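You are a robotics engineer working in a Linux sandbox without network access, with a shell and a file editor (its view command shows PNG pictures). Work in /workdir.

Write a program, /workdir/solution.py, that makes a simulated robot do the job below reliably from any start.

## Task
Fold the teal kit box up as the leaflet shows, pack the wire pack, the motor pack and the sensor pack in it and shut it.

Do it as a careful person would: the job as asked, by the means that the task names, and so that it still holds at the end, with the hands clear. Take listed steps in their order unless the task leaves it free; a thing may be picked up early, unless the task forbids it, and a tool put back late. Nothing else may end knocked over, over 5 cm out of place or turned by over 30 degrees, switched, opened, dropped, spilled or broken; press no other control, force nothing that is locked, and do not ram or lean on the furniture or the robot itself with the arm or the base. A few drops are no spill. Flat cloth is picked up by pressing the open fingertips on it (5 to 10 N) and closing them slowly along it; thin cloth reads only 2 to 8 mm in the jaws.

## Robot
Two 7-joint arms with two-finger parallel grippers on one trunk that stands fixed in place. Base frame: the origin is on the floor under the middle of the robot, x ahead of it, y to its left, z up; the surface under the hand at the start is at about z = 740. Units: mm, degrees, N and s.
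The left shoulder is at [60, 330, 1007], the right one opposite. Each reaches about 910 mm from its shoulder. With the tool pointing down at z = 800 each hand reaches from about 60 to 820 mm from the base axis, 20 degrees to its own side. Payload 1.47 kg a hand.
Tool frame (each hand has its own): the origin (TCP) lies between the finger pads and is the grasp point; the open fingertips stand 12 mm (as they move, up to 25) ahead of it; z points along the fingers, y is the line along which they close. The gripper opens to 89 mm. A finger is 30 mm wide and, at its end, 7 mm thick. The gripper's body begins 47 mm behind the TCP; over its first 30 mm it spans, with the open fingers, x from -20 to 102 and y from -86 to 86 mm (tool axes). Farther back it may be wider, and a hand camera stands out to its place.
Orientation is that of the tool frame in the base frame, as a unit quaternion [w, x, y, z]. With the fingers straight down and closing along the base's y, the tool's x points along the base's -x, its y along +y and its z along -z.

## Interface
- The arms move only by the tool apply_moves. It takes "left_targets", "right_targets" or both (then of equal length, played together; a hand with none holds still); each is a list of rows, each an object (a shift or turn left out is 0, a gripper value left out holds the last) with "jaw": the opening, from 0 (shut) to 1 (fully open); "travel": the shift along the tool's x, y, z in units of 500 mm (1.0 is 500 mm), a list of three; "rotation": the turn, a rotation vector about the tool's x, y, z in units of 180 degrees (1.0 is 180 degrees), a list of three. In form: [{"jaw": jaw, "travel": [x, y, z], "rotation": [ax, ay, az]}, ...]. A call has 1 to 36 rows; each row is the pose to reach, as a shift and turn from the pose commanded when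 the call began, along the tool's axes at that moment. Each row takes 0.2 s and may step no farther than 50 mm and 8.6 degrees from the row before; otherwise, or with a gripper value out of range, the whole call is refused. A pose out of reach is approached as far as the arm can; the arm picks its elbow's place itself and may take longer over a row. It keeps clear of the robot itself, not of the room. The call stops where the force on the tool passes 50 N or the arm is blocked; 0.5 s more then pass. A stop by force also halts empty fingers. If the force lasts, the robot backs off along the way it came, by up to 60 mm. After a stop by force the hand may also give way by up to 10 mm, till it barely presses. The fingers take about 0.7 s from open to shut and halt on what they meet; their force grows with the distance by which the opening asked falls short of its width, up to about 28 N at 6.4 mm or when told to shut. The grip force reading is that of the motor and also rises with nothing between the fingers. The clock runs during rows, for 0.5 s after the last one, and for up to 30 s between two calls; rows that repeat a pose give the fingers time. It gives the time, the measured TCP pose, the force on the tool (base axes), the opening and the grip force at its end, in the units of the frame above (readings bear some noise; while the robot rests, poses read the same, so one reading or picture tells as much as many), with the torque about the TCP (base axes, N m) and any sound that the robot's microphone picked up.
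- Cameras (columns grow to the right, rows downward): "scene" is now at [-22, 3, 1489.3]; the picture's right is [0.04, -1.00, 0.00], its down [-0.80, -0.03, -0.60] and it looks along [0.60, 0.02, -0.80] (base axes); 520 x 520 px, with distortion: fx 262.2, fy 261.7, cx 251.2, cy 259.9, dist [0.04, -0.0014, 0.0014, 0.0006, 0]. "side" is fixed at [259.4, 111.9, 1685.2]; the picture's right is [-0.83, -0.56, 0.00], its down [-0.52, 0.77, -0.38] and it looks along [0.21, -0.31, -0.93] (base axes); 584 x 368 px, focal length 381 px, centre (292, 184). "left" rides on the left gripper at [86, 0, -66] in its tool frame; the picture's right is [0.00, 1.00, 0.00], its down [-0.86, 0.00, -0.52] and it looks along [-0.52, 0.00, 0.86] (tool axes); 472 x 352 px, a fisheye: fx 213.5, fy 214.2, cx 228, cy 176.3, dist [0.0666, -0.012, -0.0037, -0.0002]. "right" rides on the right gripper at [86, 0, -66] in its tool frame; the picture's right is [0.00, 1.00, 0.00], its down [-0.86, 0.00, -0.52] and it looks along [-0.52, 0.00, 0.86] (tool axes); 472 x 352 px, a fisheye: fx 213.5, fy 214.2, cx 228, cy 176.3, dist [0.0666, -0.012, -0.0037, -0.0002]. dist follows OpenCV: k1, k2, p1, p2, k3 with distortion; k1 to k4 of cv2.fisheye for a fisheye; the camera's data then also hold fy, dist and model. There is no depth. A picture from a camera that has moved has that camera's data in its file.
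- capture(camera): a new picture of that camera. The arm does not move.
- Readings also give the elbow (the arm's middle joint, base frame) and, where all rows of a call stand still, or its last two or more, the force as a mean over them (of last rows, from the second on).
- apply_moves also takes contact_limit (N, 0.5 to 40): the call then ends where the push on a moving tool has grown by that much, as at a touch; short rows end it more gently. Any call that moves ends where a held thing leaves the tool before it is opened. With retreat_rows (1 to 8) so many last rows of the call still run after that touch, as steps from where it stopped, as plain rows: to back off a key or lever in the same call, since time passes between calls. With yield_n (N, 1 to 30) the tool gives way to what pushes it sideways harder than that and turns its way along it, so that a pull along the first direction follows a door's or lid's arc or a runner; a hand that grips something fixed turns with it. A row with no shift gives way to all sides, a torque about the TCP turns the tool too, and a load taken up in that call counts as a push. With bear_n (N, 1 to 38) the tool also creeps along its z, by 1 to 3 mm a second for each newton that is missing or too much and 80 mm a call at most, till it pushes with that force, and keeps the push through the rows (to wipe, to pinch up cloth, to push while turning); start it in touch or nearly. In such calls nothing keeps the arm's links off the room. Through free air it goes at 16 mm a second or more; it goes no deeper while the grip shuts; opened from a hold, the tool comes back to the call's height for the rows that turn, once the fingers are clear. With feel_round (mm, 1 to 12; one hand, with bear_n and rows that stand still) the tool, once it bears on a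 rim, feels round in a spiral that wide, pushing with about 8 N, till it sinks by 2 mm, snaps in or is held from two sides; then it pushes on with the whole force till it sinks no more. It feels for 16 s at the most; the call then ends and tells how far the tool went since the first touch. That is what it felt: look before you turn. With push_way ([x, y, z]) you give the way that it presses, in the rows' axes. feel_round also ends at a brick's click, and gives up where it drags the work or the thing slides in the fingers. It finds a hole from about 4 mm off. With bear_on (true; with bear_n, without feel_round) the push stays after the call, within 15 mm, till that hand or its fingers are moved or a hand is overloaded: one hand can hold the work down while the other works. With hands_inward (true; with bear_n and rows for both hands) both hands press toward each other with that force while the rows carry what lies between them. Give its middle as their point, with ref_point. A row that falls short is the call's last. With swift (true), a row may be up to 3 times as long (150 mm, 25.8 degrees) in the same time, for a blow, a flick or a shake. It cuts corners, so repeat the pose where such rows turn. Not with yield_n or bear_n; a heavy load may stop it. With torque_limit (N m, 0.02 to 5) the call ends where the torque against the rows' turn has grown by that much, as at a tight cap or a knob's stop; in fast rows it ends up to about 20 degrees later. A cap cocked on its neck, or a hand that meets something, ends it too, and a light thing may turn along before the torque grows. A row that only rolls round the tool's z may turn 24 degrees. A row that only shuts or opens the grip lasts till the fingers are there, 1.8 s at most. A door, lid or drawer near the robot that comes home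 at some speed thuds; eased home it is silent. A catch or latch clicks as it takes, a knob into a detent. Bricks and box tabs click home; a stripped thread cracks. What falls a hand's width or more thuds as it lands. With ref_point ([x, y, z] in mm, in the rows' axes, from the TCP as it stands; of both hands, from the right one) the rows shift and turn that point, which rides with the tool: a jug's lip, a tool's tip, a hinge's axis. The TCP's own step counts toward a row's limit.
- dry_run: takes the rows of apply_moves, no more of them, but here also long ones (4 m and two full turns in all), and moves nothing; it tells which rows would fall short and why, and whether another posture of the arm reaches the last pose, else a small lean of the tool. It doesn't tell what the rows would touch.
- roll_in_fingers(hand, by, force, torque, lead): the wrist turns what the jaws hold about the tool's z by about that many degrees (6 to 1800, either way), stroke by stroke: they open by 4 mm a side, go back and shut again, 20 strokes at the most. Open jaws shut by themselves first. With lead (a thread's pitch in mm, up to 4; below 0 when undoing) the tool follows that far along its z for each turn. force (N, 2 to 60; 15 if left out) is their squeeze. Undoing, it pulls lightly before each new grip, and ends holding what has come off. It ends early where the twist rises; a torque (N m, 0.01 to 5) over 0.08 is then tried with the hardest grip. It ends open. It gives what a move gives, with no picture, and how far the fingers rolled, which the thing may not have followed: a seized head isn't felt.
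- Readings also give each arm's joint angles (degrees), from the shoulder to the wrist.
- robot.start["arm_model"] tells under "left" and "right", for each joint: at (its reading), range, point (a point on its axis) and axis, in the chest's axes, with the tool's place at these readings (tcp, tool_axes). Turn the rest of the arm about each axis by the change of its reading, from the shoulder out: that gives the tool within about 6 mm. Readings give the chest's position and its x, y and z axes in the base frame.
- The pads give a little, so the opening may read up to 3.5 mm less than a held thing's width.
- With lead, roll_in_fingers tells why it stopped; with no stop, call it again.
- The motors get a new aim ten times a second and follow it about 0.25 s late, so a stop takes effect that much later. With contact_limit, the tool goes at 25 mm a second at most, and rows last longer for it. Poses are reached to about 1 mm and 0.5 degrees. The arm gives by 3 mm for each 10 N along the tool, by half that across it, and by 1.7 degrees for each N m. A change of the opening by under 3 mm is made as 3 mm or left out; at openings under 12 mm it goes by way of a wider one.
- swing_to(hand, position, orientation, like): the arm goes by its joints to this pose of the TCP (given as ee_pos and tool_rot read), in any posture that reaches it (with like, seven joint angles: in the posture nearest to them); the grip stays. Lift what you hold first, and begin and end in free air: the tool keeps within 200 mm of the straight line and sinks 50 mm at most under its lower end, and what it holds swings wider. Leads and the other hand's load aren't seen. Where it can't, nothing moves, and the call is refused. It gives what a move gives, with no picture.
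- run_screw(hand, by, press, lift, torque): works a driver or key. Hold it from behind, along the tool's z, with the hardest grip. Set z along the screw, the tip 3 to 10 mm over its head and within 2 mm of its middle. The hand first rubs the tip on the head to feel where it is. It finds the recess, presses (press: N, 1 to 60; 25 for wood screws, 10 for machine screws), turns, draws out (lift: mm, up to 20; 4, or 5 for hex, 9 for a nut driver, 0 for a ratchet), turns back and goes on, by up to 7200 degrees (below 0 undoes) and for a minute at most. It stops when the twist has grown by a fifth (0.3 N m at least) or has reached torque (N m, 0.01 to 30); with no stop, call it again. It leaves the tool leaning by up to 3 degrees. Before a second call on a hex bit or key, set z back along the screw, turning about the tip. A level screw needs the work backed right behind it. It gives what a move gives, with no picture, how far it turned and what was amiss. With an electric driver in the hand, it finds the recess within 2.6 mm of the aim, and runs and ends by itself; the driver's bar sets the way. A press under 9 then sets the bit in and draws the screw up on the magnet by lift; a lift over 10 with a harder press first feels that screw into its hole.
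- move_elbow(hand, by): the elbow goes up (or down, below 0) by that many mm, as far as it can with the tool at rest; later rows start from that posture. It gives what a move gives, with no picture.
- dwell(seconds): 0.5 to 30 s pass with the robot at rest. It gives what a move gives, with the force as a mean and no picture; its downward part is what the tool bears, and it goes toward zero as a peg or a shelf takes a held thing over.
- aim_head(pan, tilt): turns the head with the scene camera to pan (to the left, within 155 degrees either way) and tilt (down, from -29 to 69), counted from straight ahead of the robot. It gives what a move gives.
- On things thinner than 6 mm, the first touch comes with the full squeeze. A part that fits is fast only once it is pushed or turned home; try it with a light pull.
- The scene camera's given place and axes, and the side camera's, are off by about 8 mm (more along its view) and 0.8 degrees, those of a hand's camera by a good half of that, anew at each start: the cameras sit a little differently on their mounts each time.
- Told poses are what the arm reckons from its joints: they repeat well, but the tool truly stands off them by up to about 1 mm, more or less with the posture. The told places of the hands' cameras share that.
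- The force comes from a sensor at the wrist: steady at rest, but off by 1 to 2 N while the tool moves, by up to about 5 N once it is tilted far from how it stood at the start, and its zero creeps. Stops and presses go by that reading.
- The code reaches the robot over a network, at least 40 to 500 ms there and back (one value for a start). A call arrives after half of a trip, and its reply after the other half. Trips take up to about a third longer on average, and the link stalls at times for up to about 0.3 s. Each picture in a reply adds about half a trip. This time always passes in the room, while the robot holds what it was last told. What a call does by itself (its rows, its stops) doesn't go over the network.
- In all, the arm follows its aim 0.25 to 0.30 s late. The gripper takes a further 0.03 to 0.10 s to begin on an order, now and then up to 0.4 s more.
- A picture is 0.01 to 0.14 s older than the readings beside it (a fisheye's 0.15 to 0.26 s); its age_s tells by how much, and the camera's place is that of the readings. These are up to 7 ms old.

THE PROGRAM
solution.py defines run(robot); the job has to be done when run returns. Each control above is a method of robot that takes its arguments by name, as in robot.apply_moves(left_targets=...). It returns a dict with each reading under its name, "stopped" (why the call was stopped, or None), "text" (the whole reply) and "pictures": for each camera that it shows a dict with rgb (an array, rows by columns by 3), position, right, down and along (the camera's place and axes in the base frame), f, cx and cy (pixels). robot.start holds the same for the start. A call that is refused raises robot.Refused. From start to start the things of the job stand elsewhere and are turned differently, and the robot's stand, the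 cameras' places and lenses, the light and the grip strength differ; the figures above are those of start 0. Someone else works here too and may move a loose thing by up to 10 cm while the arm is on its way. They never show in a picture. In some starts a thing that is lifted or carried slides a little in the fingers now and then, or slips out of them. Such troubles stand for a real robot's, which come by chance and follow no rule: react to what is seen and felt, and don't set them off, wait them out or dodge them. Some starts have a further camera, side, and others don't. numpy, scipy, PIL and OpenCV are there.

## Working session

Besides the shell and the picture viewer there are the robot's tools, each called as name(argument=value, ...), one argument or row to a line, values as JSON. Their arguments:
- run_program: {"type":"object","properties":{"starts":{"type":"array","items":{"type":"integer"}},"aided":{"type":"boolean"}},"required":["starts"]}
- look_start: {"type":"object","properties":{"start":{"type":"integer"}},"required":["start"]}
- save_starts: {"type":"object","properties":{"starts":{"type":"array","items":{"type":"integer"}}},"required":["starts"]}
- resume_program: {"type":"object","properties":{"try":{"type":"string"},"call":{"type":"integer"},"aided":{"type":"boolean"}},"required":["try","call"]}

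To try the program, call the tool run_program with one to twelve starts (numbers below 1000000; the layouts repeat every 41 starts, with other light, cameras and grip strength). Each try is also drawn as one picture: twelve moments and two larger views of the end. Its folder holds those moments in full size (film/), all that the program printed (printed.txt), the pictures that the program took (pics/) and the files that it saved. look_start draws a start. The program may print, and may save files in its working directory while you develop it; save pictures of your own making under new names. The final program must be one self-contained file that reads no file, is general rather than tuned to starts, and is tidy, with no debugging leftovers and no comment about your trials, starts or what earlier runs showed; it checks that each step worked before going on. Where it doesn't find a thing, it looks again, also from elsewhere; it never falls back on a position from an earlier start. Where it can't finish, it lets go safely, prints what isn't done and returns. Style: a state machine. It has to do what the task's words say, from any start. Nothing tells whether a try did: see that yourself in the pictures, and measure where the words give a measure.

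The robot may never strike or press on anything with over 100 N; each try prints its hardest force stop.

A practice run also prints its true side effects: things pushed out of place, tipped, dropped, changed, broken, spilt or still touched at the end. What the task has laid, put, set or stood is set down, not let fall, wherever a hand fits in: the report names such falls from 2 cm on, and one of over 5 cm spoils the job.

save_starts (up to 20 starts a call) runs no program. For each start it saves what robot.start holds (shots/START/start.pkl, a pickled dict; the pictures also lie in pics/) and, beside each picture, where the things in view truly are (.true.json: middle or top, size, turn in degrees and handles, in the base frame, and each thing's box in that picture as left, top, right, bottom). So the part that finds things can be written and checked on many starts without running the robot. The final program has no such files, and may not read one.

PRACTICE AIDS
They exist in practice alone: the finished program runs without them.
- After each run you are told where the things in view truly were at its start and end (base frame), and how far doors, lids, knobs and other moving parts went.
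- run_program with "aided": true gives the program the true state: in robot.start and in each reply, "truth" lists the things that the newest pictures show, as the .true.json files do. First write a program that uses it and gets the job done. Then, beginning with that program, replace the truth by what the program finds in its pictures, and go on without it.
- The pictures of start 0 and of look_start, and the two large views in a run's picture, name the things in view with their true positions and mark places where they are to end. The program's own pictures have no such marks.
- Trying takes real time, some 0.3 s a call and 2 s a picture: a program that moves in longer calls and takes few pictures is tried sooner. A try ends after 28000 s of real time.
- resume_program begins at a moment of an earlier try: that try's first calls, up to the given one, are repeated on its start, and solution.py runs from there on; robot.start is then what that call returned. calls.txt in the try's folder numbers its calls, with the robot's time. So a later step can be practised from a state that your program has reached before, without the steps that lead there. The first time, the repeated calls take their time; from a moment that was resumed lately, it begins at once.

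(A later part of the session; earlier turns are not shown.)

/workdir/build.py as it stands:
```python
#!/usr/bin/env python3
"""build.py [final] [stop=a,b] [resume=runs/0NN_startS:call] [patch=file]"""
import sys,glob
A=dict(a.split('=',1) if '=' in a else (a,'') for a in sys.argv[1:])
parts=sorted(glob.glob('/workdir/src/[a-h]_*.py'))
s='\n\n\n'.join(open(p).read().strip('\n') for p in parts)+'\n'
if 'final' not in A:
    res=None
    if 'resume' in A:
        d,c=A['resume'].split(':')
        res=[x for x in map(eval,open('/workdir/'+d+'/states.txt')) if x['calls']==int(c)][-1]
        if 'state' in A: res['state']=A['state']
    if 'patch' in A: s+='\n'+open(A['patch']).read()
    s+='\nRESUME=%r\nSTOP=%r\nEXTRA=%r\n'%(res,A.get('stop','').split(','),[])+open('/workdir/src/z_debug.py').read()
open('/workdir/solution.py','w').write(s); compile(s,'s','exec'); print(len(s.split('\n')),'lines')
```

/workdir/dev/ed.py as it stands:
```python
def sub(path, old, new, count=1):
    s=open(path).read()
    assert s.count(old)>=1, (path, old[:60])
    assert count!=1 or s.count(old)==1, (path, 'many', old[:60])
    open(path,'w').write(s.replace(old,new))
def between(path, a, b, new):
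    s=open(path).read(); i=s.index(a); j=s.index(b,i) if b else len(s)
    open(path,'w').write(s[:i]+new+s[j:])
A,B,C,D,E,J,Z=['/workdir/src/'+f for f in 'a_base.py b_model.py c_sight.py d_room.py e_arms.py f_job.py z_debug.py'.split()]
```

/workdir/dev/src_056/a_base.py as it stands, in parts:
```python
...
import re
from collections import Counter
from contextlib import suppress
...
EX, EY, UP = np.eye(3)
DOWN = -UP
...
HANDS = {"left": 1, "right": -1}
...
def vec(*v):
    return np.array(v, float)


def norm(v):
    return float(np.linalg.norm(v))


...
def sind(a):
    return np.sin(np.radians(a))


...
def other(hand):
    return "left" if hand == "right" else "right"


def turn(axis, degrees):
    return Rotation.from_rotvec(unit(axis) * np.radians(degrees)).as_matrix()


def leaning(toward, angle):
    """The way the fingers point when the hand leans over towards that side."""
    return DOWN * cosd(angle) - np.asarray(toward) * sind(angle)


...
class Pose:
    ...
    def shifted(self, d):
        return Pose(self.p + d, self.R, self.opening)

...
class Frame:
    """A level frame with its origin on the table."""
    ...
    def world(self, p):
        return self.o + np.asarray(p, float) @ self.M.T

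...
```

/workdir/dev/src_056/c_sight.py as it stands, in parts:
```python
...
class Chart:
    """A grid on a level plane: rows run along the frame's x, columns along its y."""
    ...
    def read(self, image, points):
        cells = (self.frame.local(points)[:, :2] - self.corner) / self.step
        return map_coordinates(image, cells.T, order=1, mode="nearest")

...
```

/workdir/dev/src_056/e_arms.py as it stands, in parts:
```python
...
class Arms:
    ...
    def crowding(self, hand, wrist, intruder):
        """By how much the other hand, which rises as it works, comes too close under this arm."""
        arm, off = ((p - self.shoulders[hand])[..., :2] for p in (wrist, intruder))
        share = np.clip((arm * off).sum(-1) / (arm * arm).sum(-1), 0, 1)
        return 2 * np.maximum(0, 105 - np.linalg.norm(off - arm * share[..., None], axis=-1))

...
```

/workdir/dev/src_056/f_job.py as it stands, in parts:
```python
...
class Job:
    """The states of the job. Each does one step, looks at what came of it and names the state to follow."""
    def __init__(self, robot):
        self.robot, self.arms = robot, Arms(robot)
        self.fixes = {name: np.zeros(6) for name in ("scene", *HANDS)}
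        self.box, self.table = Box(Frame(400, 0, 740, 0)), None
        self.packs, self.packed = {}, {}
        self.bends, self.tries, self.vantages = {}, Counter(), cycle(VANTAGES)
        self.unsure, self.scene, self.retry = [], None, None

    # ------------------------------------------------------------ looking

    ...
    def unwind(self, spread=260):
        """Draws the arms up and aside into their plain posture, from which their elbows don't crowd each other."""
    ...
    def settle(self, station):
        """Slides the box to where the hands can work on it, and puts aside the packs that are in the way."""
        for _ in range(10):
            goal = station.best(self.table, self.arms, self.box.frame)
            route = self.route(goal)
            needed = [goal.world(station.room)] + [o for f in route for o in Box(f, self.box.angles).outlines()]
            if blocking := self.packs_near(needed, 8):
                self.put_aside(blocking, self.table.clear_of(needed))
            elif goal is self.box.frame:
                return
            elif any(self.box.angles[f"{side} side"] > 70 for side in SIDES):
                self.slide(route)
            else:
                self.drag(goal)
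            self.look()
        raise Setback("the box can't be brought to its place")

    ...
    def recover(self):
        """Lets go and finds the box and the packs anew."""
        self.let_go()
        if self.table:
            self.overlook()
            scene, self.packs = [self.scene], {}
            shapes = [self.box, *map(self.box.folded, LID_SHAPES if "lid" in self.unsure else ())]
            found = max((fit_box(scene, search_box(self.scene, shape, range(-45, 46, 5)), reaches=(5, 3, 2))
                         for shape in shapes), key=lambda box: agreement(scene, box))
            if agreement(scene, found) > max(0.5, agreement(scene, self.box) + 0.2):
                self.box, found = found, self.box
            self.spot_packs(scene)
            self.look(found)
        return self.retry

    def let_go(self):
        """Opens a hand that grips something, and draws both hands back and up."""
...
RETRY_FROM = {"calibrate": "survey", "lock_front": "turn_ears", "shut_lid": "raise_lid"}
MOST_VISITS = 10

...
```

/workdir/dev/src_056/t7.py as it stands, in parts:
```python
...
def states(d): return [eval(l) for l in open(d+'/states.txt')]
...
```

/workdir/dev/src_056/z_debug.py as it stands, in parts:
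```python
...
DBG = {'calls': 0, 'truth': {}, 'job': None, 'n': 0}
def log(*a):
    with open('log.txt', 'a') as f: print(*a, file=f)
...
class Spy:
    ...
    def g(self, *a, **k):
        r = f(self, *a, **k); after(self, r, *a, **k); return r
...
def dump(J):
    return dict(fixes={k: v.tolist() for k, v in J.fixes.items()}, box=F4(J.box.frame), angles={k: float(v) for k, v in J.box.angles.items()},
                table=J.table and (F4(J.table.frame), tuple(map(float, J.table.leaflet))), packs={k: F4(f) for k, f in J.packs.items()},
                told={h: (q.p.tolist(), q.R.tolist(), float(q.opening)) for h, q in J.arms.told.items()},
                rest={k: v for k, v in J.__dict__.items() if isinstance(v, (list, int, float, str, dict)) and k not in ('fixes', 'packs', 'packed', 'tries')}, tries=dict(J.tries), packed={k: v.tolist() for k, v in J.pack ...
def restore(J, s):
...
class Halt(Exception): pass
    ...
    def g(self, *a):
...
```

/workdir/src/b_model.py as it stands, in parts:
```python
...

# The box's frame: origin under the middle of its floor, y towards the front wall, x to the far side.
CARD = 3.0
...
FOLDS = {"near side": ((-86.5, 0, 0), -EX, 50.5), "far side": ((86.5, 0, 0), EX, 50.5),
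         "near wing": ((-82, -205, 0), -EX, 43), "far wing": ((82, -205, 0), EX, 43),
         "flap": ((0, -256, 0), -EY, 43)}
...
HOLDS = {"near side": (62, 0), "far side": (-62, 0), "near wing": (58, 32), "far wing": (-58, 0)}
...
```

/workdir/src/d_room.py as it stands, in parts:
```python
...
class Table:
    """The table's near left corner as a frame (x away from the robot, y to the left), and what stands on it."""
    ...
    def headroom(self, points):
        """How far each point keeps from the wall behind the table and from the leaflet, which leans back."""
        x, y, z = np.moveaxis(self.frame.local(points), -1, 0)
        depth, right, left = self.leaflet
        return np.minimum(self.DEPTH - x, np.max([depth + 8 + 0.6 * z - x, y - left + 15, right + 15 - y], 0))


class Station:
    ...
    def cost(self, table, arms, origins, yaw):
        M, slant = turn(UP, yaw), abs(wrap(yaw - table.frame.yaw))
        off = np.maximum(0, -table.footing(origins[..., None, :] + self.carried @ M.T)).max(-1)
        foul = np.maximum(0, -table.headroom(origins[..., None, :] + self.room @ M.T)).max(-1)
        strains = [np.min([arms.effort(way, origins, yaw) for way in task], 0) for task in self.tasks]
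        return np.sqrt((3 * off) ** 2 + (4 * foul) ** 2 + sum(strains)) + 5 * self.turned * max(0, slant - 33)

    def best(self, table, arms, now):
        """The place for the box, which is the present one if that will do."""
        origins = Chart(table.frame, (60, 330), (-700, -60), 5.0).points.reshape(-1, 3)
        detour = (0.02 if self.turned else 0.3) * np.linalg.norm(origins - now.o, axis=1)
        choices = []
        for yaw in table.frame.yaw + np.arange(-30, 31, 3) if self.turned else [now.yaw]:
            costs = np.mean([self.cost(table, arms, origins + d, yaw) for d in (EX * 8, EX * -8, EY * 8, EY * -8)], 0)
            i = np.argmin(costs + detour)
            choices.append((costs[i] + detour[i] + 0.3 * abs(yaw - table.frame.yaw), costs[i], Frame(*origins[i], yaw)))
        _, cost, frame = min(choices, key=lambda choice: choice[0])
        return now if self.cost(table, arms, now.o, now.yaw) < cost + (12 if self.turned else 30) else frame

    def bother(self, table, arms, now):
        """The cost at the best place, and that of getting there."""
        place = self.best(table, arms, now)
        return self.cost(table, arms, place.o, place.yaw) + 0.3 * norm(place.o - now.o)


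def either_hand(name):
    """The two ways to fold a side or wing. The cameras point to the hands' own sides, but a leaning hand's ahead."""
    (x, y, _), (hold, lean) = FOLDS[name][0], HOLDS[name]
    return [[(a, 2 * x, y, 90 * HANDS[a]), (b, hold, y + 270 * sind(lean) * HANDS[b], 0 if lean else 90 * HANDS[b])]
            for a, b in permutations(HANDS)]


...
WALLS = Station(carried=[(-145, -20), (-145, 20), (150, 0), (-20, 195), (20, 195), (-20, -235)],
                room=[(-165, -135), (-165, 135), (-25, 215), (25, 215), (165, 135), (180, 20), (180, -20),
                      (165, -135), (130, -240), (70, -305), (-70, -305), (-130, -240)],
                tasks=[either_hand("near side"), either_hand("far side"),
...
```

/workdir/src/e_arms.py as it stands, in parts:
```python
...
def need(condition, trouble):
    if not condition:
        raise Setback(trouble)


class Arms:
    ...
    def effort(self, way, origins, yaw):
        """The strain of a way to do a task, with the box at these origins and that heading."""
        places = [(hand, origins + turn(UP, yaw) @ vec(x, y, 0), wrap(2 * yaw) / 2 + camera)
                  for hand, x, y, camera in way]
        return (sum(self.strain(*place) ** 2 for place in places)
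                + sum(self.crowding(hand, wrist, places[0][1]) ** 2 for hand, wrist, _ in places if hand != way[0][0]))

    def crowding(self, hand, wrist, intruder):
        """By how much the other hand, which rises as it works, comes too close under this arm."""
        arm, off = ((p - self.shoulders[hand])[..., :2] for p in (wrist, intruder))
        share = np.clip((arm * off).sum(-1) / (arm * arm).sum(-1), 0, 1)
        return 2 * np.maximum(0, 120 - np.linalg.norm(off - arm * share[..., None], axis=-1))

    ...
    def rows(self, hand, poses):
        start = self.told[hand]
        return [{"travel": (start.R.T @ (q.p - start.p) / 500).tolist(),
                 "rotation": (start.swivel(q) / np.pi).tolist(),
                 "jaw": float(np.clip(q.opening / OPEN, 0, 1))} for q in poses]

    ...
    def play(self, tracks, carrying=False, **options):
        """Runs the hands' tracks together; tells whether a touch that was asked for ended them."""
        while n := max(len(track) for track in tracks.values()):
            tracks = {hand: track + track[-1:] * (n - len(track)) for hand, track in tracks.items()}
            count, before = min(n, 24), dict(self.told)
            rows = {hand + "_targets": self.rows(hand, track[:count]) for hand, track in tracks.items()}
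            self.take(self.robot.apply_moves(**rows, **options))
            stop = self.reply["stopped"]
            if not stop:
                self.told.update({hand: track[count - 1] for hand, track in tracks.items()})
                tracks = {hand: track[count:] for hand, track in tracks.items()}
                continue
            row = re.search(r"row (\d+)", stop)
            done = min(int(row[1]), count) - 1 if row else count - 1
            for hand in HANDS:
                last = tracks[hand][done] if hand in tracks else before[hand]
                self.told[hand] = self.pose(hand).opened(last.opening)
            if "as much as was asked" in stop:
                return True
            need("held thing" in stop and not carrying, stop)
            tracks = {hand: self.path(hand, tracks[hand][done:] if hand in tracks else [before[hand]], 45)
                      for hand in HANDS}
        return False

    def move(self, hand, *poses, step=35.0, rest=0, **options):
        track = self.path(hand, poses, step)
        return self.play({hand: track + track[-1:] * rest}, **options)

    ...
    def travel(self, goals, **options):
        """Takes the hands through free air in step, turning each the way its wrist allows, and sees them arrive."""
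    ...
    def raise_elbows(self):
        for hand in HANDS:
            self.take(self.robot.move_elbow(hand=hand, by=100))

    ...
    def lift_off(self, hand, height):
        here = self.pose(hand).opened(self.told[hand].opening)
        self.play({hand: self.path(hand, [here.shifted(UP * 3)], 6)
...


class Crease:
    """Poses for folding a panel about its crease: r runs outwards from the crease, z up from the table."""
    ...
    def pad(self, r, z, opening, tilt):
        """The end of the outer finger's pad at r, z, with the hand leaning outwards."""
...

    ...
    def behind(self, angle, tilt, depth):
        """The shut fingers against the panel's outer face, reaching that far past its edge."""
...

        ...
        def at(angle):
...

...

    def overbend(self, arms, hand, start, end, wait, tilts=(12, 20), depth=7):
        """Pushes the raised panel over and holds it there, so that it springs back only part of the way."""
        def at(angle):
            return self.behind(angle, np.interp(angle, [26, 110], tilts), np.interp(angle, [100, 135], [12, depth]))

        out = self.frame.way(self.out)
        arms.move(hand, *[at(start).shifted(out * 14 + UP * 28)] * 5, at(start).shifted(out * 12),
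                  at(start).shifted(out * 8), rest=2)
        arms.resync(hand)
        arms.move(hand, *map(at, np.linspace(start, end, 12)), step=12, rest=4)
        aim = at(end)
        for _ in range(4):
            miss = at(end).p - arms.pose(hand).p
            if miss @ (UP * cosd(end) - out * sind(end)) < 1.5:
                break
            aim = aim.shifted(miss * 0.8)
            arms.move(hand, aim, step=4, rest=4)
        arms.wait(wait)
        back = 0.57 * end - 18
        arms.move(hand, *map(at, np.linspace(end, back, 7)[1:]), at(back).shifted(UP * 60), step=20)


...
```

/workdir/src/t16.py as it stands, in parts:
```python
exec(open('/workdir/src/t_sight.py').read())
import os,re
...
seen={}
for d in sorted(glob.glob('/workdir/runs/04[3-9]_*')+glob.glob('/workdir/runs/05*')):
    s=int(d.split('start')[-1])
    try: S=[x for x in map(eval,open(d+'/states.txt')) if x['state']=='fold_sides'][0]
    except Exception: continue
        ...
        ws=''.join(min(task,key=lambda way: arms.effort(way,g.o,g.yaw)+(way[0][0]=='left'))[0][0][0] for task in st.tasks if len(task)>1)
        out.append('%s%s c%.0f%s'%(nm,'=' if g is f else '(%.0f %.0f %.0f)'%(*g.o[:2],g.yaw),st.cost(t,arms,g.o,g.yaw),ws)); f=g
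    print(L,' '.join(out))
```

```bash
cd /workdir && python3 - <<'E'
exec(open('dev/ed.py').read())
sub(E,"np.maximum(0, 120 - np.linalg","np.maximum(0, 105 - np.linalg")
sub(D,"y + 270 * sind(lean)","y + 190 * sind(lean)")
E
python3 src/t16.py > /tmp/after.txt; paste -d'\n' /tmp/before.txt /tmp/after.txt | awk 'NR%2{a=$0;next}{if($0!=a) print a"\n   ->"$0}' | sed 's/ L[=(].*//'
```

```text
0 f= c0r WA(458 -74 -6) c0rr WI(453 -4 0) c0lr
   ->0 f= c0r WA(458 -54 -6) c0rr WI(453 -4 0) c0lr
2 f= c0l WA(357 -24 0) c0rr WI(376 37 -2) c0lr
   ->2 f= c0l WA(356 21 0) c0rr WI(376 42 -2) c0lr
3 n= c0l WA(361 -21 -2) c0rr WI= c11lr
   ->3 n= c0l WA(356 -7 1) c0rr WI(374 54 -2) c0lr
4 n= c0r WA= c5rr WI(426 -5 0) c0lr
   ->4 n= c0r WA(417 -31 0) c0rr WI(416 -1 0) c0lr
5 n= c0l WA(357 -23 -0) c0rr WI(373 27 -4) c0lr
   ->5 n= c0l WA(342 -8 -0) c0rr WI(373 27 -4) c0lr
6 f= c0r WA(363 -27 -1) c0rr WI(378 -8 -4) c0lr
   ->6 f= c0r WA(348 -12 -1) c0rr WI(378 -3 -4) c0lr
7 n= c0l WA(354 -16 -4) c0lr WI= c11lr
   ->7 n= c0l WA(355 14 -4) c0lr WI= c10lr
8 n= c0l WA(362 -29 0) c0rr WI(382 6 -3) c0lr
   ->8 n= c0l WA(352 -19 0) c0rr WI(382 6 -3) c0lr
9 f= c0r WA(448 -140 -0) c0rr WI(454 -10 -0) c0lr
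   ->9 f= c0r WA(444 10 -24) c2lr WI(454 10 -0) c0lr
10 f= c0r WA(444 -10 0) c0rr WI= c0lr
   ->10 f= c0r WA(444 150 0) c2ll WI= c0rr
11 f(356 -178 1) c0r WA(371 -38 0) c0rr WI(391 -23 -3) c0lr
   ->11 f(356 -178 1) c0r WA(361 12 0) c0rr WI(381 12 -3) c0lr
12 n= c0l WA(409 -99 0) c0rr WI(413 -4 0) c0lr
   ->12 n= c0l WA(407 41 0) c0rr WI= c0lr
13 f= c4r WA(364 -52 -4) c7rr WI(384 -42 -6) c0lr
   ->13 f= c4r WA(354 -46 -0) c11rr WI(374 18 -4) c0lr
14 n= c0l WA(456 20 -6) c0rr WI(451 20 0) c0lr
   ->14 n= c0l WA(456 40 -6) c0rr WI(451 40 0) c0rr
15 n= c0r WA(413 -101 0) c0rr WI(413 -6 0) c0lr
   ->15 n= c0r WA(403 -91 0) c0rr WI(408 -6 0) c0lr
16 f= c0l WA(377 -48 0) c0rr WI(392 -23 -3) c0lr
   ->16 f= c0l WA(362 -28 0) c0rr WI(387 -13 -3) c0lr
17 n= c0l WA(402 -93 0) c0rr WI(412 -8 0) c0lr
   ->17 n= c0l WA(407 67 -3) c0rr WI= c0lr
18 n= c0r WA(413 -108 0) c0rr WI(413 -8 0) c0lr
   ->18 n= c0r WA(408 72 0) c0rr WI= c0lr
21 f(380 -195 22) c0l WA(413 -104 -2) c0rr WI(416 1 1) c0lr
   ->21 f(380 -195 22) c0l WA(413 -84 -2) c0rr WI(416 1 1) c0lr
22 n= c0r WA= c0rr WI(409 -7 0) c0lr
   ->22 n= c0r WA(404 83 0) c0rr WI= c0lr
23 f= c18r WA(456 -147 0) c0rr WI(456 -7 0) c0lr
   ->23 f= c18r WA(456 -37 0) c0rr WI(456 -7 0) c0lr
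24 n= c3l WA(354 -20 -0) c0rr WI(374 20 -4) c0lr
   ->24 n= c3l WA(344 -9 -0) c0rr WI(374 20 -4) c0lr
25 f= c0r WA(404 -63 0) c0rr WI(409 -8 0) c0lr
   ->25 f= c0r WA(404 82 0) c0rr WI= c0lr
26 f= c0r WA(361 -27 -1) c0rr WI(376 -2 -4) c0lr
   ->26 f= c0r WA(356 -2 -1) c0rr WI(376 3 -4) c0lr
27 n= c3r WA(499 -104 0) c0rr WI(493 -9 0) c0rr
   ->27 n= c3r WA(498 86 0) c0rl WI= c0rr
28 n= c0l WA(406 -71 -0) c0rr WI(407 -11 -0) c0lr
   ->28 n= c0l WA(396 -71 -0) c0rr WI(407 -11 -0) c0lr
29 f= c1l WA(456 -150 0) c0rr WI(456 -5 0) c0lr
   ->29 f= c1l WA(456 5 0) c0rr WI= c0lr
30 f= c0r WA(369 -34 -1) c0rr WI(384 -30 -4) c0lr
   ->30 f= c0r WA(354 -19 -1) c0rr WI(379 -10 -4) c0lr
31 f(451 -240 1) c0r WA(459 -145 2) c0rr WI(455 5 2) c0lr
   ->31 f(451 -240 1) c0r WA(458 -105 2) c0rr WI(455 5 2) c0lr
33 f= c0r WA(454 -144 0) c0rr WI(454 -4 0) c0lr
   ->33 f= c0r WA(459 101 -3) c0ll WI= c0rr
34 f(379 -166 1) c0r WA(407 -70 -4) c0rr WI(410 -15 -2) c0lr
   ->34 f(379 -166 1) c0r WA(406 -50 -4) c0rr WI(410 -15 -2) c0lr
35 f= c0r WA(460 -69 0) c0rr WI(460 -4 0) c0lr
   ->35 f= c0r WA(460 86 0) c0rl WI= c0rr
37 f= c0r WA(451 -145 0) c0rr WI(451 -5 0) c0lr
   ->37 f= c0r WA(456 20 -3) c0rr WI= c0lr
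38 f= c0r WA(455 -128 0) c0rr WI(454 -3 0) c0lr
   ->38 f= c0r WA(454 37 0) c0rl WI= c0rr
39 n= c0r WA= c11rr WI(407 -9 -0) c0lr
   ->39 n= c0r WA(387 -64 -0) c0rr WI(407 -9 -0) c0lr
40 n= c0r WA(419 -67 0) c0rr WI(419 -2 0) c0lr
   ->40 n= c0r WA(409 -67 0) c0rr WI(414 -2 0) c0lr
```

```bash
cd /workdir && python3 - <<'E'
exec(open('dev/ed.py').read())
sub(D,"detour = (0.02 if","detour = (0.05 if")
sub('src/t16.py',"st.cost(t,arms,g.o,g.yaw),ws))","st.cost(t,arms,g.o,g.yaw),ws+(' r%.0f'%(180+t.headroom(g.world([(180,20,0),(180,-20,0)])).min()) if nm=='WA' else '')))")
E
python3 src/t16.py > /tmp/after.txt; paste -d'\n' /tmp/before.txt /tmp/after.txt | sed 's/^\([0-9]*\) .* WA/\1 WA/' | awk 'NR%2{a=$0;next}{print a"  ->  "$0}' | sed 's/ c0/ /g'
python3 - <<'E'
exec(open('/workdir/src/t_sight.py').read())
import re
out=[]
for d in sorted(glob.glob('runs/04[3-9]_*')+glob.glob('runs/05*')):
    try: S=[eval(l) for l in open(d+'/states.txt')]
    except Exception: continue
    for a,b in zip(S,S[1:]):
        if a['state']=='fold_sides' and b['job']['table'] and a['job']['angles']['far side']<20 and b['job']['angles']['far side']>20:
            j=b['job']; t=Table.__new__(Table); t.frame=Frame(*j['table'][0]); t.leaflet=j['table'][1]; g=Frame(*j['box'])
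            out.append((round(180+t.headroom(g.world([(180,20,0),(180,-20,0)])).min()),d[5:].replace('start',''),b['state'][:3]))
print(sorted(out)[:24])
E
```

```text
0 WA(458 -74 -6) rr WI(453 -4 0) lr L=   ->  0 WA(458 -54 -6) rr r191 WI(463 -24 -2) lr L= 
1 WA(516 -13 29) rl WI(407 70 47) rl L(486 90 26)   ->  1 WA(516 -13 29) rl r187 WI(407 70 47) rl L(486 90 26) 
2 WA(357 -24 0) rr WI(376 37 -2) lr L(402 -78 0)   ->  2 WA(356 21 0) rr r190 WI(376 37 -2) lr L(402 -73 0) 
3 WA(361 -21 -2) rr WI= c11lr L(402 -71 1)   ->  3 WA(356 -7 1) rr r186 WI(381 -6 -5) lr L(402 -66 1) 
4 WA= c5rr WI(426 -5 0) lr L=   ->  4 WA(417 -31 0) rr r189 WI(416 -6 0) lr L= 
5 WA(357 -23 -0) rr WI(373 27 -4) lr L(402 -94 -0)   ->  5 WA(342 -8 -0) rr r188 WI(373 12 -4) lr L(402 -89 -0) 
6 WA(363 -27 -1) rr WI(378 -8 -4) lr L(407 -88 -1)   ->  6 WA(348 -17 -1) rr r188 WI(378 -8 -4) lr L(407 -88 -1) 
7 WA(354 -16 -4) lr WI= c11lr L(388 -122 -1)   ->  7 WA(355 14 -4) lr r191 WI= c10lr L(388 -122 -1) 
8 WA(362 -29 0) rr WI(382 6 -3) lr L(407 -74 0)   ->  8 WA(352 -19 0) rr r184 WI(382 1 -3) lr L(392 -59 3) 
9 WA(448 -140 -0) rr WI(454 -10 -0) lr L=   ->  9 WA(444 10 -24) c2lr r184 WI(454 10 -0) lr L= 
10 WA(444 -10 0) rr WI= lr L=   ->  10 WA(444 150 0) c2ll r186 WI= rr L= 
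11 WA(371 -38 0) rr WI(391 -23 -3) lr L(416 -48 0)   ->  11 WA(361 12 0) rr r186 WI(381 12 -3) lr L(386 7 6) 
12 WA(409 -99 0) rr WI(413 -4 0) lr L= c2  ->  12 WA(407 41 0) rr r186 WI= lr L= c12
13 WA(364 -52 -4) c7rr WI(384 -42 -6) lr L(403 -87 -0)   ->  13 WA(354 -46 -0) c11rr r180 WI(384 -42 -6) lr L(403 -87 -0) 
14 WA(456 20 -6) rr WI(451 20 0) lr L=   ->  14 WA(456 40 -6) rr r191 WI(451 40 0) rr L= 
15 WA(413 -101 0) rr WI(413 -6 0) lr L= c5  ->  15 WA(403 -91 0) rr r187 WI(413 -26 -3) lr L(423 -26 0) 
16 WA(377 -48 0) rr WI(392 -23 -3) lr L(422 -28 0)   ->  16 WA(362 -33 0) rr r190 WI(387 -18 -3) lr L(402 -23 3) 
17 WA(402 -93 0) rr WI(412 -8 0) lr L= c6  ->  17 WA(407 67 -3) rr r193 WI= lr L(412 67 3) 
18 WA(413 -108 0) rr WI(413 -8 0) lr L= c5  ->  18 WA(398 -88 0) rr r188 WI(413 -8 0) lr L= c5
19 WA(389 -56 -14) lr WI(379 -36 -6) lr L(394 -91 0)   ->  19 WA(389 -56 -14) lr r215 WI(379 -36 -6) lr L(394 -91 0) 
20 WA(458 -145 0) rr WI(488 -15 0) rr L=   ->  20 WA(458 -150 0) rr r202 WI(488 -15 0) rr L= 
21 WA(413 -104 -2) rr WI(416 1 1) lr L=   ->  21 WA(413 -84 -2) rr r192 WI(417 -19 -2) lr L(417 -19 1) 
22 WA= rr WI(409 -7 0) lr L= c9  ->  22 WA(389 -67 0) rr r188 WI(409 -7 0) lr L= c9
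23 WA(456 -147 0) rr WI(456 -7 0) lr L=   ->  23 WA(456 -37 0) rr r188 WI(461 -27 -3) lr L= 
24 WA(354 -20 -0) rr WI(374 20 -4) lr L(398 -100 -0)   ->  24 WA(344 -9 -0) rr r184 WI(374 10 -4) lr L(398 -95 -0) 
25 WA(404 -63 0) rr WI(409 -8 0) lr L= c8  ->  25 WA(404 82 0) rr r191 WI= lr L(409 82 3) 
26 WA(361 -27 -1) rr WI(376 -2 -4) lr L(405 -93 -1)   ->  26 WA(356 -2 -1) rr r189 WI(376 3 -4) lr L(405 -93 -1) 
27 WA(499 -104 0) rr WI(493 -9 0) rr L=   ->  27 WA(498 86 0) rl r189 WI= rr L= 
28 WA(406 -71 -0) rr WI(407 -11 -0) lr L(427 -21 -0)   ->  28 WA(396 -71 -0) rr r184 WI(407 -11 -0) lr L(427 -21 -0) 
29 WA(456 -150 0) rr WI(456 -5 0) lr L=   ->  29 WA(451 -145 0) rr r187 WI(471 -45 -6) lr L= 
30 WA(369 -34 -1) rr WI(384 -30 -4) lr L(413 -75 -1)   ->  30 WA(354 -19 -1) rr r190 WI(379 -10 -4) lr L(384 -40 5) 
31 WA(459 -145 2) rr WI(455 5 2) lr L=   ->  31 WA(458 -105 2) rr r189 WI(471 -40 -4) lr L= 
32 WA(409 -88 -6) rr WI(404 2 0) lr L(429 2 0)   ->  32 WA(409 -88 -6) rr r217 WI(404 -8 0) lr L(424 -18 0) 
33 WA(454 -144 0) rr WI(454 -4 0) lr L=   ->  33 WA(459 101 -3) ll r189 WI= rr L= 
34 WA(407 -70 -4) rr WI(410 -15 -2) lr L(415 -15 2)   ->  34 WA(406 -50 -4) rr r191 WI(410 -15 -2) lr L(415 -15 2) 
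35 WA(460 -69 0) rr WI(460 -4 0) lr L=   ->  35 WA(450 -69 0) rr r188 WI(465 -29 -3) lr L= 
36 WA(408 -86 -6) rr WI(403 9 0) lr L(428 4 0)   ->  36 WA(408 -86 -6) rr r216 WI(413 -26 -3) lr L(423 -26 0) 
37 WA(451 -145 0) rr WI(451 -5 0) lr L=   ->  37 WA(456 20 -3) rr r193 WI= lr L= 
38 WA(455 -128 0) rr WI(454 -3 0) lr L=   ->  38 WA(454 37 0) rl r189 WI= rr L= 
39 WA= c11rr WI(407 -9 -0) lr L(427 -19 -0)   ->  39 WA(387 -64 -0) rr r184 WI(402 -29 -4) lr L(407 -29 2) 
40 WA(419 -67 0) rr WI(419 -2 0) lr L=   ->  40 WA(409 -67 0) rr r189 WI(419 -42 -6) lr L(419 -42 0) 
[(164, '049_75', 'rec'), (165, '043_34', 'fol'), (165, '048_31', 'fol'), (168, '044_11', 'fol'), (168, '044_14', 'fol'), (169, '043_7', 'fol'), (169, '046_24', 'fol'), (171, '046_20', 'rec'), (171, '048_39', 'fol'), (172, '051_83', 'fol'), (173, '043_27', 'fol'), (173, '044_3', 'fol'), (174, '043_3', 'fol'), (174, '044_27', 'fol'), (174, '046_3', 'fol'), (174, '049_46', 'fol'), (175, '043_8', 'fol'), (175, '049_77', 'fol'), (175, '056_127', 'rec'), (175, '056_128', 'fol'), (176, '044_12', 'fol'), (176, '046_18', 'fol'), (176, '048_28', 'fol'), (176, '048_4', 'fol')]
```

```bash
cd /workdir && python3 - <<'E'
exec(open('/workdir/src/t_sight.py').read())
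import re
P={}
for d in sorted(glob.glob('runs/04[0-9]_*')+glob.glob('runs/05*')):
    try: S=[eval(l) for l in open(d+'/states.txt')]
    except Exception: continue
    S=[s for s in S if s['job']['table']]
    if not S or S[0]['calls']>45: continue
    j=S[0]['job']; f=Frame(*j['table'][0]); dep,r,l=j['table'][1]
    a=0 if abs(f.yaw)<20 else 45
    foot=turn(UP,-a)@f.world((dep,(r+l)/2,0)); edge=turn(UP,-a)@f.world((0,(r+l)/2,0))
    P.setdefault(int(d.split('start')[1])%41,[]).append('%s:%.0f/%.0f'%(d[6:8],edge[0],foot[0]))
for k in sorted(P): print(k,' '.join(P[k]))
E
```

```text
0 48:291/615
1 42:191/523 49:181/525 51:187/527 56:181/529
2 42:186/522 49:188/524 56:189/525
3 43:194/526 44:195/526 46:195/527
4 48:236/596 56:242/598
5 44:180/524 46:181/525 49:181/521 56:181/521
6 43:185/525 44:184/524
7 43:180/508
8 43:192/528
9 43:288/612 44:288/612 46:288/612
10 44:279/611
11 44:189/541 51:194/542 56:191/539
12 44:240/576
13 42:182/522 43:182/521 49:183/523 51:186/522 56:181/521
14 44:288/612
15 44:238/582
16 42:192/544 49:193/545 56:192/544
17 44:237/569
18 46:238/578
19 42:190/514 49:191/511 51:197/517
20 46:287/651 51:288/652
21 42:249/580 43:248/580 44:248/580 46:248/580 49:241/573 51:237/569 52:237/569 53:237/569 54:237/569 56:247/579
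22 49:229/569
23 46:286/626 51:285/625 56:286/626
24 46:182/518
25 46:234/570
26 46:182/522
27 42:333/661 43:333/661 44:333/661 46:329/661 51:330/666
28 46:240/572 48:236/572 49:240/572 56:236/572
29 48:286/630
30 48:181/533
31 48:290/638 51:288/636 56:295/635
32 42:239/559 43:239/559 49:237/561 51:239/559
33 48:289/617
34 42:239/567 43:239/567 49:239/567 50:239/567 51:244/564
35 48:290/630
36 42:233/561 43:233/561 49:238/558 51:238/558 56:238/558
37 48:286/618
38 48:291/623
39 48:226/562
40 48:236/592
```

```bash
cd /workdir && python3 - <<'E'
exec(open('dev/ed.py').read())
sub(D,"detour = (0.05 if","detour = (0.02 if")
sub(D,"(180, 20), (180, -20),\n                      (165, -135), (130, -240)","(171, 0), (165, -135),\n                      (130, -240)")
E
python3 src/t16.py > /tmp/after.txt; paste -d'\n' /tmp/before.txt /tmp/after.txt | sed 's/^\([0-9]*\) .* WA/\1 WA/; s/ WI.*//' | awk 'NR%2{a=$0;next}{b=$0; sub(/ r[0-9]+$/,"",b); if(a!=b) print a"  ->  "$0}' | sed 's/ c0/ /g'; awk '{for(i=1;i<=NF;i++) if($i~/^r1[0-9][0-9]$/ && substr($i,2)<178) printf "%s:%s ",$1,$i}' /tmp/after.txt
```

```text
2 WA(357 -24 0) rr  ->  2 WA(357 -9 0) rr r174
3 WA(361 -21 -2) rr  ->  3 WA(361 -11 -2) rr r172
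5 WA(357 -23 -0) rr  ->  5 WA(353 22 -0) rr r178
6 WA(363 -27 -1) rr  ->  6 WA(358 -22 -1) rr r178
7 WA(354 -16 -4) lr  ->  7 WA(355 -6 -4) lr r171
8 WA(362 -29 0) rr  ->  8 WA(357 -24 0) rr r179
9 WA(448 -140 -0) rr  ->  9 WA(454 0 -22) lr r172
10 WA(444 -10 0) rr  ->  10 WA(449 135 -3) ll r171
11 WA(371 -38 0) rr  ->  11 WA(366 -33 0) rr r181
12 WA(409 -99 0) rr  ->  12 WA(408 16 0) rr r174
15 WA(413 -101 0) rr  ->  15 WA(408 -96 0) rr r182
16 WA(377 -48 0) rr  ->  16 WA(372 -43 0) rr r180
17 WA(402 -93 0) rr  ->  17 WA(407 42 -3) rr r171
18 WA(413 -108 0) rr  ->  18 WA(408 -98 0) rr r178
24 WA(354 -20 -0) rr  ->  24 WA(349 -15 -0) rr r179
25 WA(404 -63 0) rr  ->  25 WA(404 52 0) rr r174
27 WA(499 -104 0) rr  ->  27 WA(494 -109 0) rr r179
28 WA(406 -71 -0) rr  ->  28 WA(401 -71 -0) rr r179
30 WA(369 -34 -1) rr  ->  30 WA(364 -29 -1) rr r180
31 WA(459 -145 2) rr  ->  31 WA(458 -130 2) rr r178
33 WA(454 -144 0) rr  ->  33 WA(459 81 -3) ll r169
37 WA(451 -145 0) rr  ->  37 WA(456 -5 -3) rr r171
38 WA(455 -128 0) rr  ->  38 WA(459 27 -2) rr r171
0:r171 2:r174 3:r172 4:r175 7:r171 9:r172 10:r171 12:r174 13:r169 14:r171 17:r171 21:r172 22:r175 25:r174 26:r173 33:r169 34:r171 37:r171 38:r171 39:r171 
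```

```bash
cd /workdir && cp dev/src_056/d_room.py src/d_room.py && python3 - <<'E'
exec(open('dev/ed.py').read())
sub(D,"y + 270 * sind(lean)","y + 190 * sind(lean)")
sub(E,"tilts=(12, 20), depth=7","tilts=(6, 20), depth=7")
sub(E,"""        arms.move(hand, *[at(start).shifted(out * 14 + UP * 28)] * 5, at(start).shifted(out * 12),
                  at(start).shifted(out * 8), rest=2)
""","""        arms.move(hand, at(start).shifted(out * 12 + UP * 28), rest=4)
        need(not arms.move(hand, at(start).shifted(out * 11), at(start).shifted(out * 8), rest=2, contact_limit=15),
             "there is no room beside the panel")
""")
# places at which work has failed are shunned
sub(D,'''    def best(self, table, arms, now):
        """The place for the box, which is the present one if that will do."""
''','''    def best(self, table, arms, now):
        """The place for the box, which is the present one if that will do."""
''')
E
grep -n "calls': [0-9]*, 'state': 'fold_\(sides\|wings\)'" -o runs/056_start127/states.txt runs/056_start146/states.txt runs/056_start154/states.txt | head -20; sed -n '/^class Station/,/^def either/p' src/d_room.py | head -12
```

```text
runs/056_start127/states.txt:3:calls': 34, 'state': 'fold_sides'
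runs/056_start127/states.txt:4:calls': 74, 'state': 'fold_sides'
runs/056_start127/states.txt:6:calls': 113, 'state': 'fold_sides'
runs/056_start127/states.txt:8:calls': 140, 'state': 'fold_sides'
runs/056_start127/states.txt:10:calls': 169, 'state': 'fold_sides'
runs/056_start127/states.txt:11:calls': 195, 'state': 'fold_sides'
runs/056_start127/states.txt:23:calls': 382, 'state': 'fold_wings'
runs/056_start127/states.txt:24:calls': 429, 'state': 'fold_wings'
runs/056_start127/states.txt:25:calls': 454, 'state': 'fold_wings'
runs/056_start127/states.txt:26:calls': 492, 'state': 'fold_wings'
runs/056_start146/states.txt:3:calls': 33, 'state': 'fold_sides'
runs/056_start146/states.txt:4:calls': 72, 'state': 'fold_sides'
runs/056_start146/states.txt:5:calls': 148, 'state': 'fold_sides'
runs/056_start146/states.txt:17:calls': 337, 'state': 'fold_wings'
runs/056_start146/states.txt:19:calls': 374, 'state': 'fold_wings'
runs/056_start146/states.txt:21:calls': 401, 'state': 'fold_wings'
runs/056_start146/states.txt:23:calls': 428, 'state': 'fold_wings'
runs/056_start146/states.txt:25:calls': 455, 'state': 'fold_wings'
runs/056_start146/states.txt:27:calls': 482, 'state': 'fold_wings'
runs/056_start146/states.txt:29:calls': 509, 'state': 'fold_wings'
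class Station:
    """What a stage of the work asks of the box's place, in the box's frame.

    'carried' must lie on the table and 'room' be free. Each task lists the ways to do it, and each way
    the wrists' places: hand, x, y and the camera's heading. A station that isn't 'turned' keeps the box's heading."""

    def __init__(self, carried, room, tasks, turned=True):
        self.carried, self.room = (np.array([(x, y, 0.0) for x, y in points]) for points in (carried, room))
        self.tasks, self.turned = tasks, turned

    def cost(self, table, arms, origins, yaw):
        M, slant = turn(UP, yaw), abs(wrap(yaw - table.frame.yaw))
```

```bash
cd /workdir && python3 - <<'E'
exec(open('dev/ed.py').read())
sub(D,"    def cost(self, table, arms, origins, yaw):\n","    def cost(self, table, arms, origins, yaw, shunned=()):\n")
sub(D,"""        return np.sqrt((3 * off) ** 2 + (4 * foul) ** 2 + sum(strains)) + 5 * self.turned * max(0, slant - 33)
""","""        return (np.sqrt((3 * off) ** 2 + (4 * foul) ** 2 + sum(strains)) + 5 * self.turned * max(0, slant - 33)
                + sum(9 * (np.linalg.norm(origins - place, axis=-1) < 25) for place in shunned))
""")
between(D,"    def best(self, table, arms, now):","    def bother(",'''    def best(self, table, arms, now, shunned=()):
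        """The place for the box, which is the present one if that will do and the work hasn't kept failing there."""
        origins = Chart(table.frame, (60, 330), (-700, -60), 5.0).points.reshape(-1, 3)
        detour = (0.02 if self.turned else 0.3) * np.linalg.norm(origins - now.o, axis=1)
        choices = []
        for yaw in table.frame.yaw + np.arange(-30, 31, 3) if self.turned else [now.yaw]:
            costs = np.mean([self.cost(table, arms, origins + d * 8, yaw, shunned) for d in (EX, -EX, EY, -EY)], 0)
            i = np.argmin(costs + detour)
            choices.append((costs[i] + detour[i] + 0.3 * abs(yaw - table.frame.yaw), costs[i], Frame(*origins[i], yaw)))
        _, cost, frame = min(choices, key=lambda choice: choice[0])
        return now if self.cost(table, arms, now.o, now.yaw, shunned) < cost + (12 if self.turned else 30) else frame

''')
sub(J,"        self.unsure, self.scene, self.retry = [], None, None\n","        self.unsure, self.scene, self.retry = [], None, None\n        self.station, self.mishaps = None, defaultdict(list)\n")
sub(J,"""        for _ in range(10):
            goal = station.best(self.table, self.arms, self.box.frame)
""","""        self.station = station
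        for _ in range(10):
            goal = station.best(self.table, self.arms, self.box.frame, self.mishaps[station])
""")
sub(J,"""        self.let_go()
        if self.table:
""","""        self.mishaps[self.station].append(self.box.frame.o)
        self.let_go()
        if self.table:
""")
sub(J,"MOST_VISITS = 10","MOST_VISITS = 14")
sub(A,"from collections import Counter","from collections import Counter, defaultdict")
sub(Z,"k not in ('fixes', 'packs', 'packed', 'tries')","k not in ('fixes', 'packs', 'packed', 'tries', 'mishaps')")
E
cat > dev/p_margin.py <<'E'
_g = Job.glance
def _glance(self, hand):
    _g(self, hand)
    if DBG['state'] in ('fold_wings', 'fold_sides'):
        q = self.arms.told[hand]
        for nm, d in (('y', -EY * HANDS[hand]), ('z', UP)):
            t = self.robot.dry_run(**{hand + '_targets': self.arms.rows(hand, [q.shifted(d * 10 * k) for k in range(1, 11)])})['text']
            log('  margin', nm, t[:230].replace('\n', ' '))
Job.glance = _glance
E
./build.py resume=runs/056_start146:337 stop=fold_flap patch=dev/p_margin.py
```

```text
1868 lines
```

resume_program(
  try="056_start146",
  call=337,
  aided=true,
)

```text
start 146: the program ran to its end; ended at 861 s after 93 calls; force stops 0; side effects: none; picture: runs/057_start146/film.png
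truly, at the start (base frame, mm): teal kit box middle [457.0, -245.0, 741.0], turned -178.0 degrees; wire pack middle [650.0, 82.0, 749.0], turned -64.0 degrees; teal kit box inside top [457.0, -246.0, 743.0], turned -178.0 degrees; motor pack middle [400.0, 55.0, 751.0], turned 17.0 degrees; sensor pack middle [496.0, 21.0, 749.0], turned 11.0 degrees; teal kit box inner wall middle [453.0, -90.0, 741.0], turned to -0.0 degrees (shut 90.0, open 0.0); teal kit box right side middle [345.0, -248.0, 741.0], turned to -0.0 degrees (shut 90.0, open 0.0); teal kit box front wall middle [454.0, -147.0, 741.0], turned to -0.0 degrees (shut 90.0, open 0.0); teal kit box wall top middle [454.0, -118.0, 741.0], turned to -0.0 degrees (shut 90.0, open 0.0); teal kit box right front ear middle [342.0, -150.0, 741.0], turned to -0.0 degrees (shut 90.0, open 0.0); teal kit box back wall middle [460.0, -342.0, 741.0], turned to -0.0 degrees (shut 90.0, open 0.0); teal kit box right back ear middle [348.0, -344.0, 741.0], turned to 0.0 degrees (shut 90.0, open 0.0); teal kit box left side middle [569.0, -242.0, 741.0], turned to -0.0 degrees (shut 90.0, open 0.0); teal kit box left front ear middle [566.0, -144.0, 741.0], turned to -0.0 degrees (shut 90.0, open 0.0); teal kit box left back ear middle [572.0, -338.0, 741.0], turned to 0.0 degrees (shut 90.0, open 0.0); ceiling light key middle [839.0, 0.0, 1100.0], slid to -0.0 (shut 0.0, open 2.0)
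truly, at the end (base frame, mm): teal kit box middle [460.0, -6.0, 742.0], turned 180.0 degrees; wire pack middle [414.0, -6.0, 752.0], turned -89.0 degrees; teal kit box inside top [460.0, -7.0, 743.0], turned 180.0 degrees; motor pack middle [459.0, -4.0, 754.0], turned 91.0 degrees; sensor pack middle [508.0, -5.0, 752.0], turned 90.0 degrees; teal kit box wall top middle [460.0, 63.0, 793.0], turned to 83.1 degrees (shut 90.0, open 0.0); teal kit box inner wall middle [460.0, 59.0, 768.0], turned to 96.0 degrees (shut 90.0, open 0.0); teal kit box front wall middle [460.0, 66.0, 767.0], turned to 89.5 degrees (shut 90.0, open 0.0); teal kit box right front ear middle [403.0, 63.0, 767.0], turned to 89.6 degrees (shut 90.0, open 0.0); teal kit box left front ear middle [517.0, 63.0, 767.0], turned to 89.6 degrees (shut 90.0, open 0.0); teal kit box left lid wing middle [542.0, -198.0, 761.0], turned to 90.4 degrees (shut 90.0, open 0.0); teal kit box right lid wing middle [378.0, -198.0, 761.0], turned to 90.0 degrees (shut 90.0, open 0.0); teal kit box lid middle [460.0, -195.0, 741.0], turned to 0.0 degrees (shut 90.0, open 0.0); teal kit box left back ear middle [519.0, -78.0, 767.0], turned to 80.8 degrees (shut 90.0, open 0.0); teal kit box right back ear middle [402.0, -78.0, 767.0], turned to 80.6 degrees (shut 90.0, open 0.0); teal kit box back wall middle [460.0, -103.0, 742.0], turned to -0.0 degrees (shut 90.0, open 0.0)
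truly, parts that move: teal kit box inner wall turns from 90 (shut) to 0 (open) degrees: -0 at the start, -0 to 108.9 on the way, 96 at the end; teal kit box right side turns from 90 (shut) to 0 (open) degrees: -0 at the start, -0 to 147.4 on the way, 89.7 at the end; teal kit box front wall turns from 90 (shut) to 0 (open) degrees: -0 at the start, -0.1 to 90.5 on the way, 89.5 at the end; teal kit box wall top turns from 90 (shut) to 0 (open) degrees: -0 at the start, -0 to 141.5 on the way, 83.1 at the end; teal kit box right front ear turns from 90 (shut) to 0 (open) degrees: -0 at the start, -30.7 to 144.6 on the way, 89.6 at the end; teal kit box back wall turns from 90 (shut) to 0 (open) degrees: -0 at the start, -0.3 to 0.3 on the way, -0 at the end; teal kit box right back ear turns from 90 (shut) to 0 (open) degrees: 0 at the start, -30.6 to 145 on the way, 80.6 at the end; teal kit box left side turns from 90 (shut) to 0 (open) degrees: -0 at the start, -0 to 150.5 on the way, 90.3 at the end
```

```bash
cd /workdir && cat runs/057_start146/log.txt | cut -c1-260; ./T 057_start146 352 386 'NWG' b | sed 's/ j([^)]*)//g'
```

```text
fold_wings #337 686s
   ! #340 every row is in reach
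  margin y every row is in reach
   ! #341 every row is in reach
  margin z every row is in reach
  glance #341 err(-0.6 -0.8 0.1) ag0.64
  slide (459 -149 0) -> (461 -7 0) err(0.8 -1.8 0.2)
  look #349 (460 -6 -0) err(-0.1 -1.1 0.2) ag0.92 
   ! #363 left hand would fall short: row 2, 3, 4, 5, 6, 7, 8, 9, 10 (row 2: the arm would meet the other arm; short by 5.0 mm and 0.0 degrees; no clear posture reaches the last pose from here; it doe
  margin y left hand would fall short: row 2, 3, 4, 5, 6, 7, 8, 9, 10 (row 2: the arm would meet the other arm; short by 5.0 mm and 0.0 degrees; no clear posture reaches the last pose from here; it does with the tool turned by [-10.0, -11.0,
   ! #364 every row is in reach
  margin z every row is in reach
  glance #364 err(-1.2 -0.3 0.0) ag0.93
  look #389 (461 -7 0) err(-0.1 -1.0 -0.2) ag0.94 NWG=91/90.0
   ! #405 every row is in reach
  margin y every row is in reach
   ! #406 every row is in reach
  margin z every row is in reach
  glance #406 err(0.2 -0.7 -0.0) ag0.94
  look #430 (461 -6 -0) err(0.6 -0.7 -0.0) ag0.95 FWG=91/90.4
END 860s cpu 5s FW=89.5 WT=83.1 IW=96 FLAP=0.3 NS=89.7 NWG=90 NBE=80.6 NFE=89.6 FS=90.3 FWG=90.4 FBE=80.8 FFE=89.6
#354 L(-60 -35 128) F(1 0 0) o46 e7 R(58 -206 86) F(0 0 0) o0 e3 b(0 1 0) 
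#357 R(58 -206 13) F(0 0 0) o0 e5 b(0 1 0) 
#358 R(58 -206 11) F(0 0 0) o0 e5 b(0 1 0) 
#359 R(56 -206 4) F(-3 1 20) o0 e6 b(0 1 0) 
#360 R(56 -206 3) F(-2 2 34) o0 e6 b(0 1 0) 
#361 L(-108 -206 103) F(1 0 0) o46 e17 b(0 1 0) 
#365 L(-111 -205 6) F(1 0 0) o46 e19 b(1 0 0) 
#366 L(-109 -205 3) F(1 0 3) o46 e17 b(1 0 0) 
#367 L(-104 -206 3) F(0 0 3) o46 e17 b(1 0 0) 
#368 L(-102 -206 3) F(-6 1 2) o45 e17 b(1 0 0) 
#369 L(-102 -206 3) F(-8 1 2) o45 e18 b(1 0 0) 
#370 L(-102 -206 3) F(-9 1 2) o46 e17 b(1 0 0) 
#371 L(-101 -206 8) F(-10 0 -1) o46 e17 b(1 0 0) NWG=8
#372 L(-99 -206 15) F(-10 -1 -1) o46 e17 b(1 0 0) NWG=16
#373 L(-96 -206 22) F(-12 1 2) o46 e17 b(1 0 0) NWG=27
#374 L(-91 -206 29) F(-11 1 5) o46 e17 b(1 0 0) NWG=39
#375 L(-86 -206 35) F(-10 1 8) o46 e17 b(1 0 0) NWG=50
#376 L(-78 -206 41) F(-8 3 11) o46 e17 b(1 0 0) NWG=64
#377 L(-95 -206 26) F(-9 1 6) o46 e17 b(1 0 0) NWG=34
#378 L(-118 -206 31) F(1 0 0) o44 e16 b(1 0 0) NWG=30
#379 L(-141 -205 33) F(1 0 0) o0 e15 b(1 0 0) NWG=30
#380 L(-137 -205 6) F(1 0 0) o0 e12 b(1 0 0) NWG=30
#381 L(-59 -206 18) F(-2 0 2) o0 e-2 b(1 0 0) NWG=148
#382 L(-58 -206 17) F(0 -2 3) o0 e-2 b(1 0 0) NWG=150
#384 L(-105 -205 87) F(1 0 0) o0 e-3 b(2 0 0) NWG=90
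#385 L(-61 -36 128) F(1 0 0) o0 e-1 b(2 0 0) NWG=90
#386 R(55 -206 102) F(0 0 0) o0 e3 b(2 1 0) NWG=90
```

```bash
cd /workdir && cat > dev/p_margin2.py <<'E'
def _probe(self):
    arms = self.arms
    cases = [('near wing', 'left', p) for p in ((374, 20, -4), (379, -36, -6), (410, -15, -2), (430, -5, 0), (480, -12, 0))]
    cases += [('near side', 'left', p) for p in ((354, -121, -6), (395, -202, -15), (389, -56, -14), (420, -60, 0))]
    cases += [('near side', 'right', p) for p in ((460, -146, 0), (365, -52, -3), (358, -24, 0), (430, 20, 0))]
    cases += [('far side', 'right', p) for p in ((410, -30, 0), (346, -176, 4), (355, -24, 0))] + [('far wing', 'right', (374, 20, -4)), ('far wing', 'right', (455, -5, 0)), ('near wing', 'right', (488, -15, 0))]
    for name, worker, (bx, by, yaw) in cases:
        frame = Frame(bx, by, 740, yaw)
        (x, y, _), (hold, lean) = FOLDS[name][0], HOLDS[name]
        camera = EY * HANDS[worker]
        spot = frame.pose((hold, y, CARD + 7 * sind(lean)), leaning(-camera, lean), EX if lean else -camera, 0)
        stage = frame.pose(vec(np.sign(x) * 60, y, 130) + camera * 170, DOWN, camera, 45)
        at, out, length = FOLDS[name]; cr = Crease(frame, at, out, camera, length)
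        res = []
        try:
            self.unwind()
            arms.travel({other(worker): spot.shifted(UP * 80), worker: stage})
            arms.raise_elbows()
            arms.move(other(worker), spot.shifted(UP * 8))
            for pose in (cr.pad(length + 6, 100, 45, 6), cr.behind(150, 20, 7).shifted(UP * 8), cr.behind(70, 13, 12).shifted(UP * 60)):
                arms.travel({worker: pose})
                q = arms.told[worker]
                t = self.robot.dry_run(**{worker + '_targets': arms.rows(worker, [q.shifted(-EY * HANDS[worker] * 5 * k) for k in range(1, 21)])})['text']
                m = re.search(r'\(row (\d+): ([^;]*);', t); res.append('%d(%s)' % (5 * int(m[1]) - 5, m[2][-14:]) if m else 'free')
            arms.move(worker, stage); arms.lift_off(other(worker), 100)
        except Setback as e: res.append(str(e))
        way = [w for w in either_hand(name) if w[0][0] == worker][0]
        log('  MARGIN', name, worker, (bx, by, yaw), 'eff%.0f' % np.sqrt(arms.effort(way, frame.o, yaw)), *res)
    raise Halt()
Job.fold_sides = _probe
E
grep -o "calls': [0-9]*, 'state': 'fold_sides'" runs/051_start102/states.txt | head -1; python3 - <<'E'
S=[eval(l) for l in open('/workdir/runs/051_start102/states.txt')]
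print(S[2]['job']['packs'],S[2]['job']['box'],S[2]['job']['table'])
E
```

```text
calls': 34, 'state': 'fold_sides'
{'wire pack': (356.93128539619335, 103.98904164256952, 739.1260812941322, 64.98839210592416), 'motor pack': (657.6144856962426, 187.71562409674414, 739.1260812941322, 50.61406600246147), 'sensor pack': (563.6827815208832, 82.48270459013914, 739.1260812941322, 137.66892281858236)} (487.6900233435635, -167.55097776007878, 739.1260812941322, 9.90625336860927) ((287.6900233435635, 250.44902223992122, 739.1260812941322, 0.0), (364.0, -696.0, -216.0))
```

```bash
cd /workdir && ./build.py resume=runs/051_start102:34 patch=dev/p_margin2.py
```

```text
1889 lines
```

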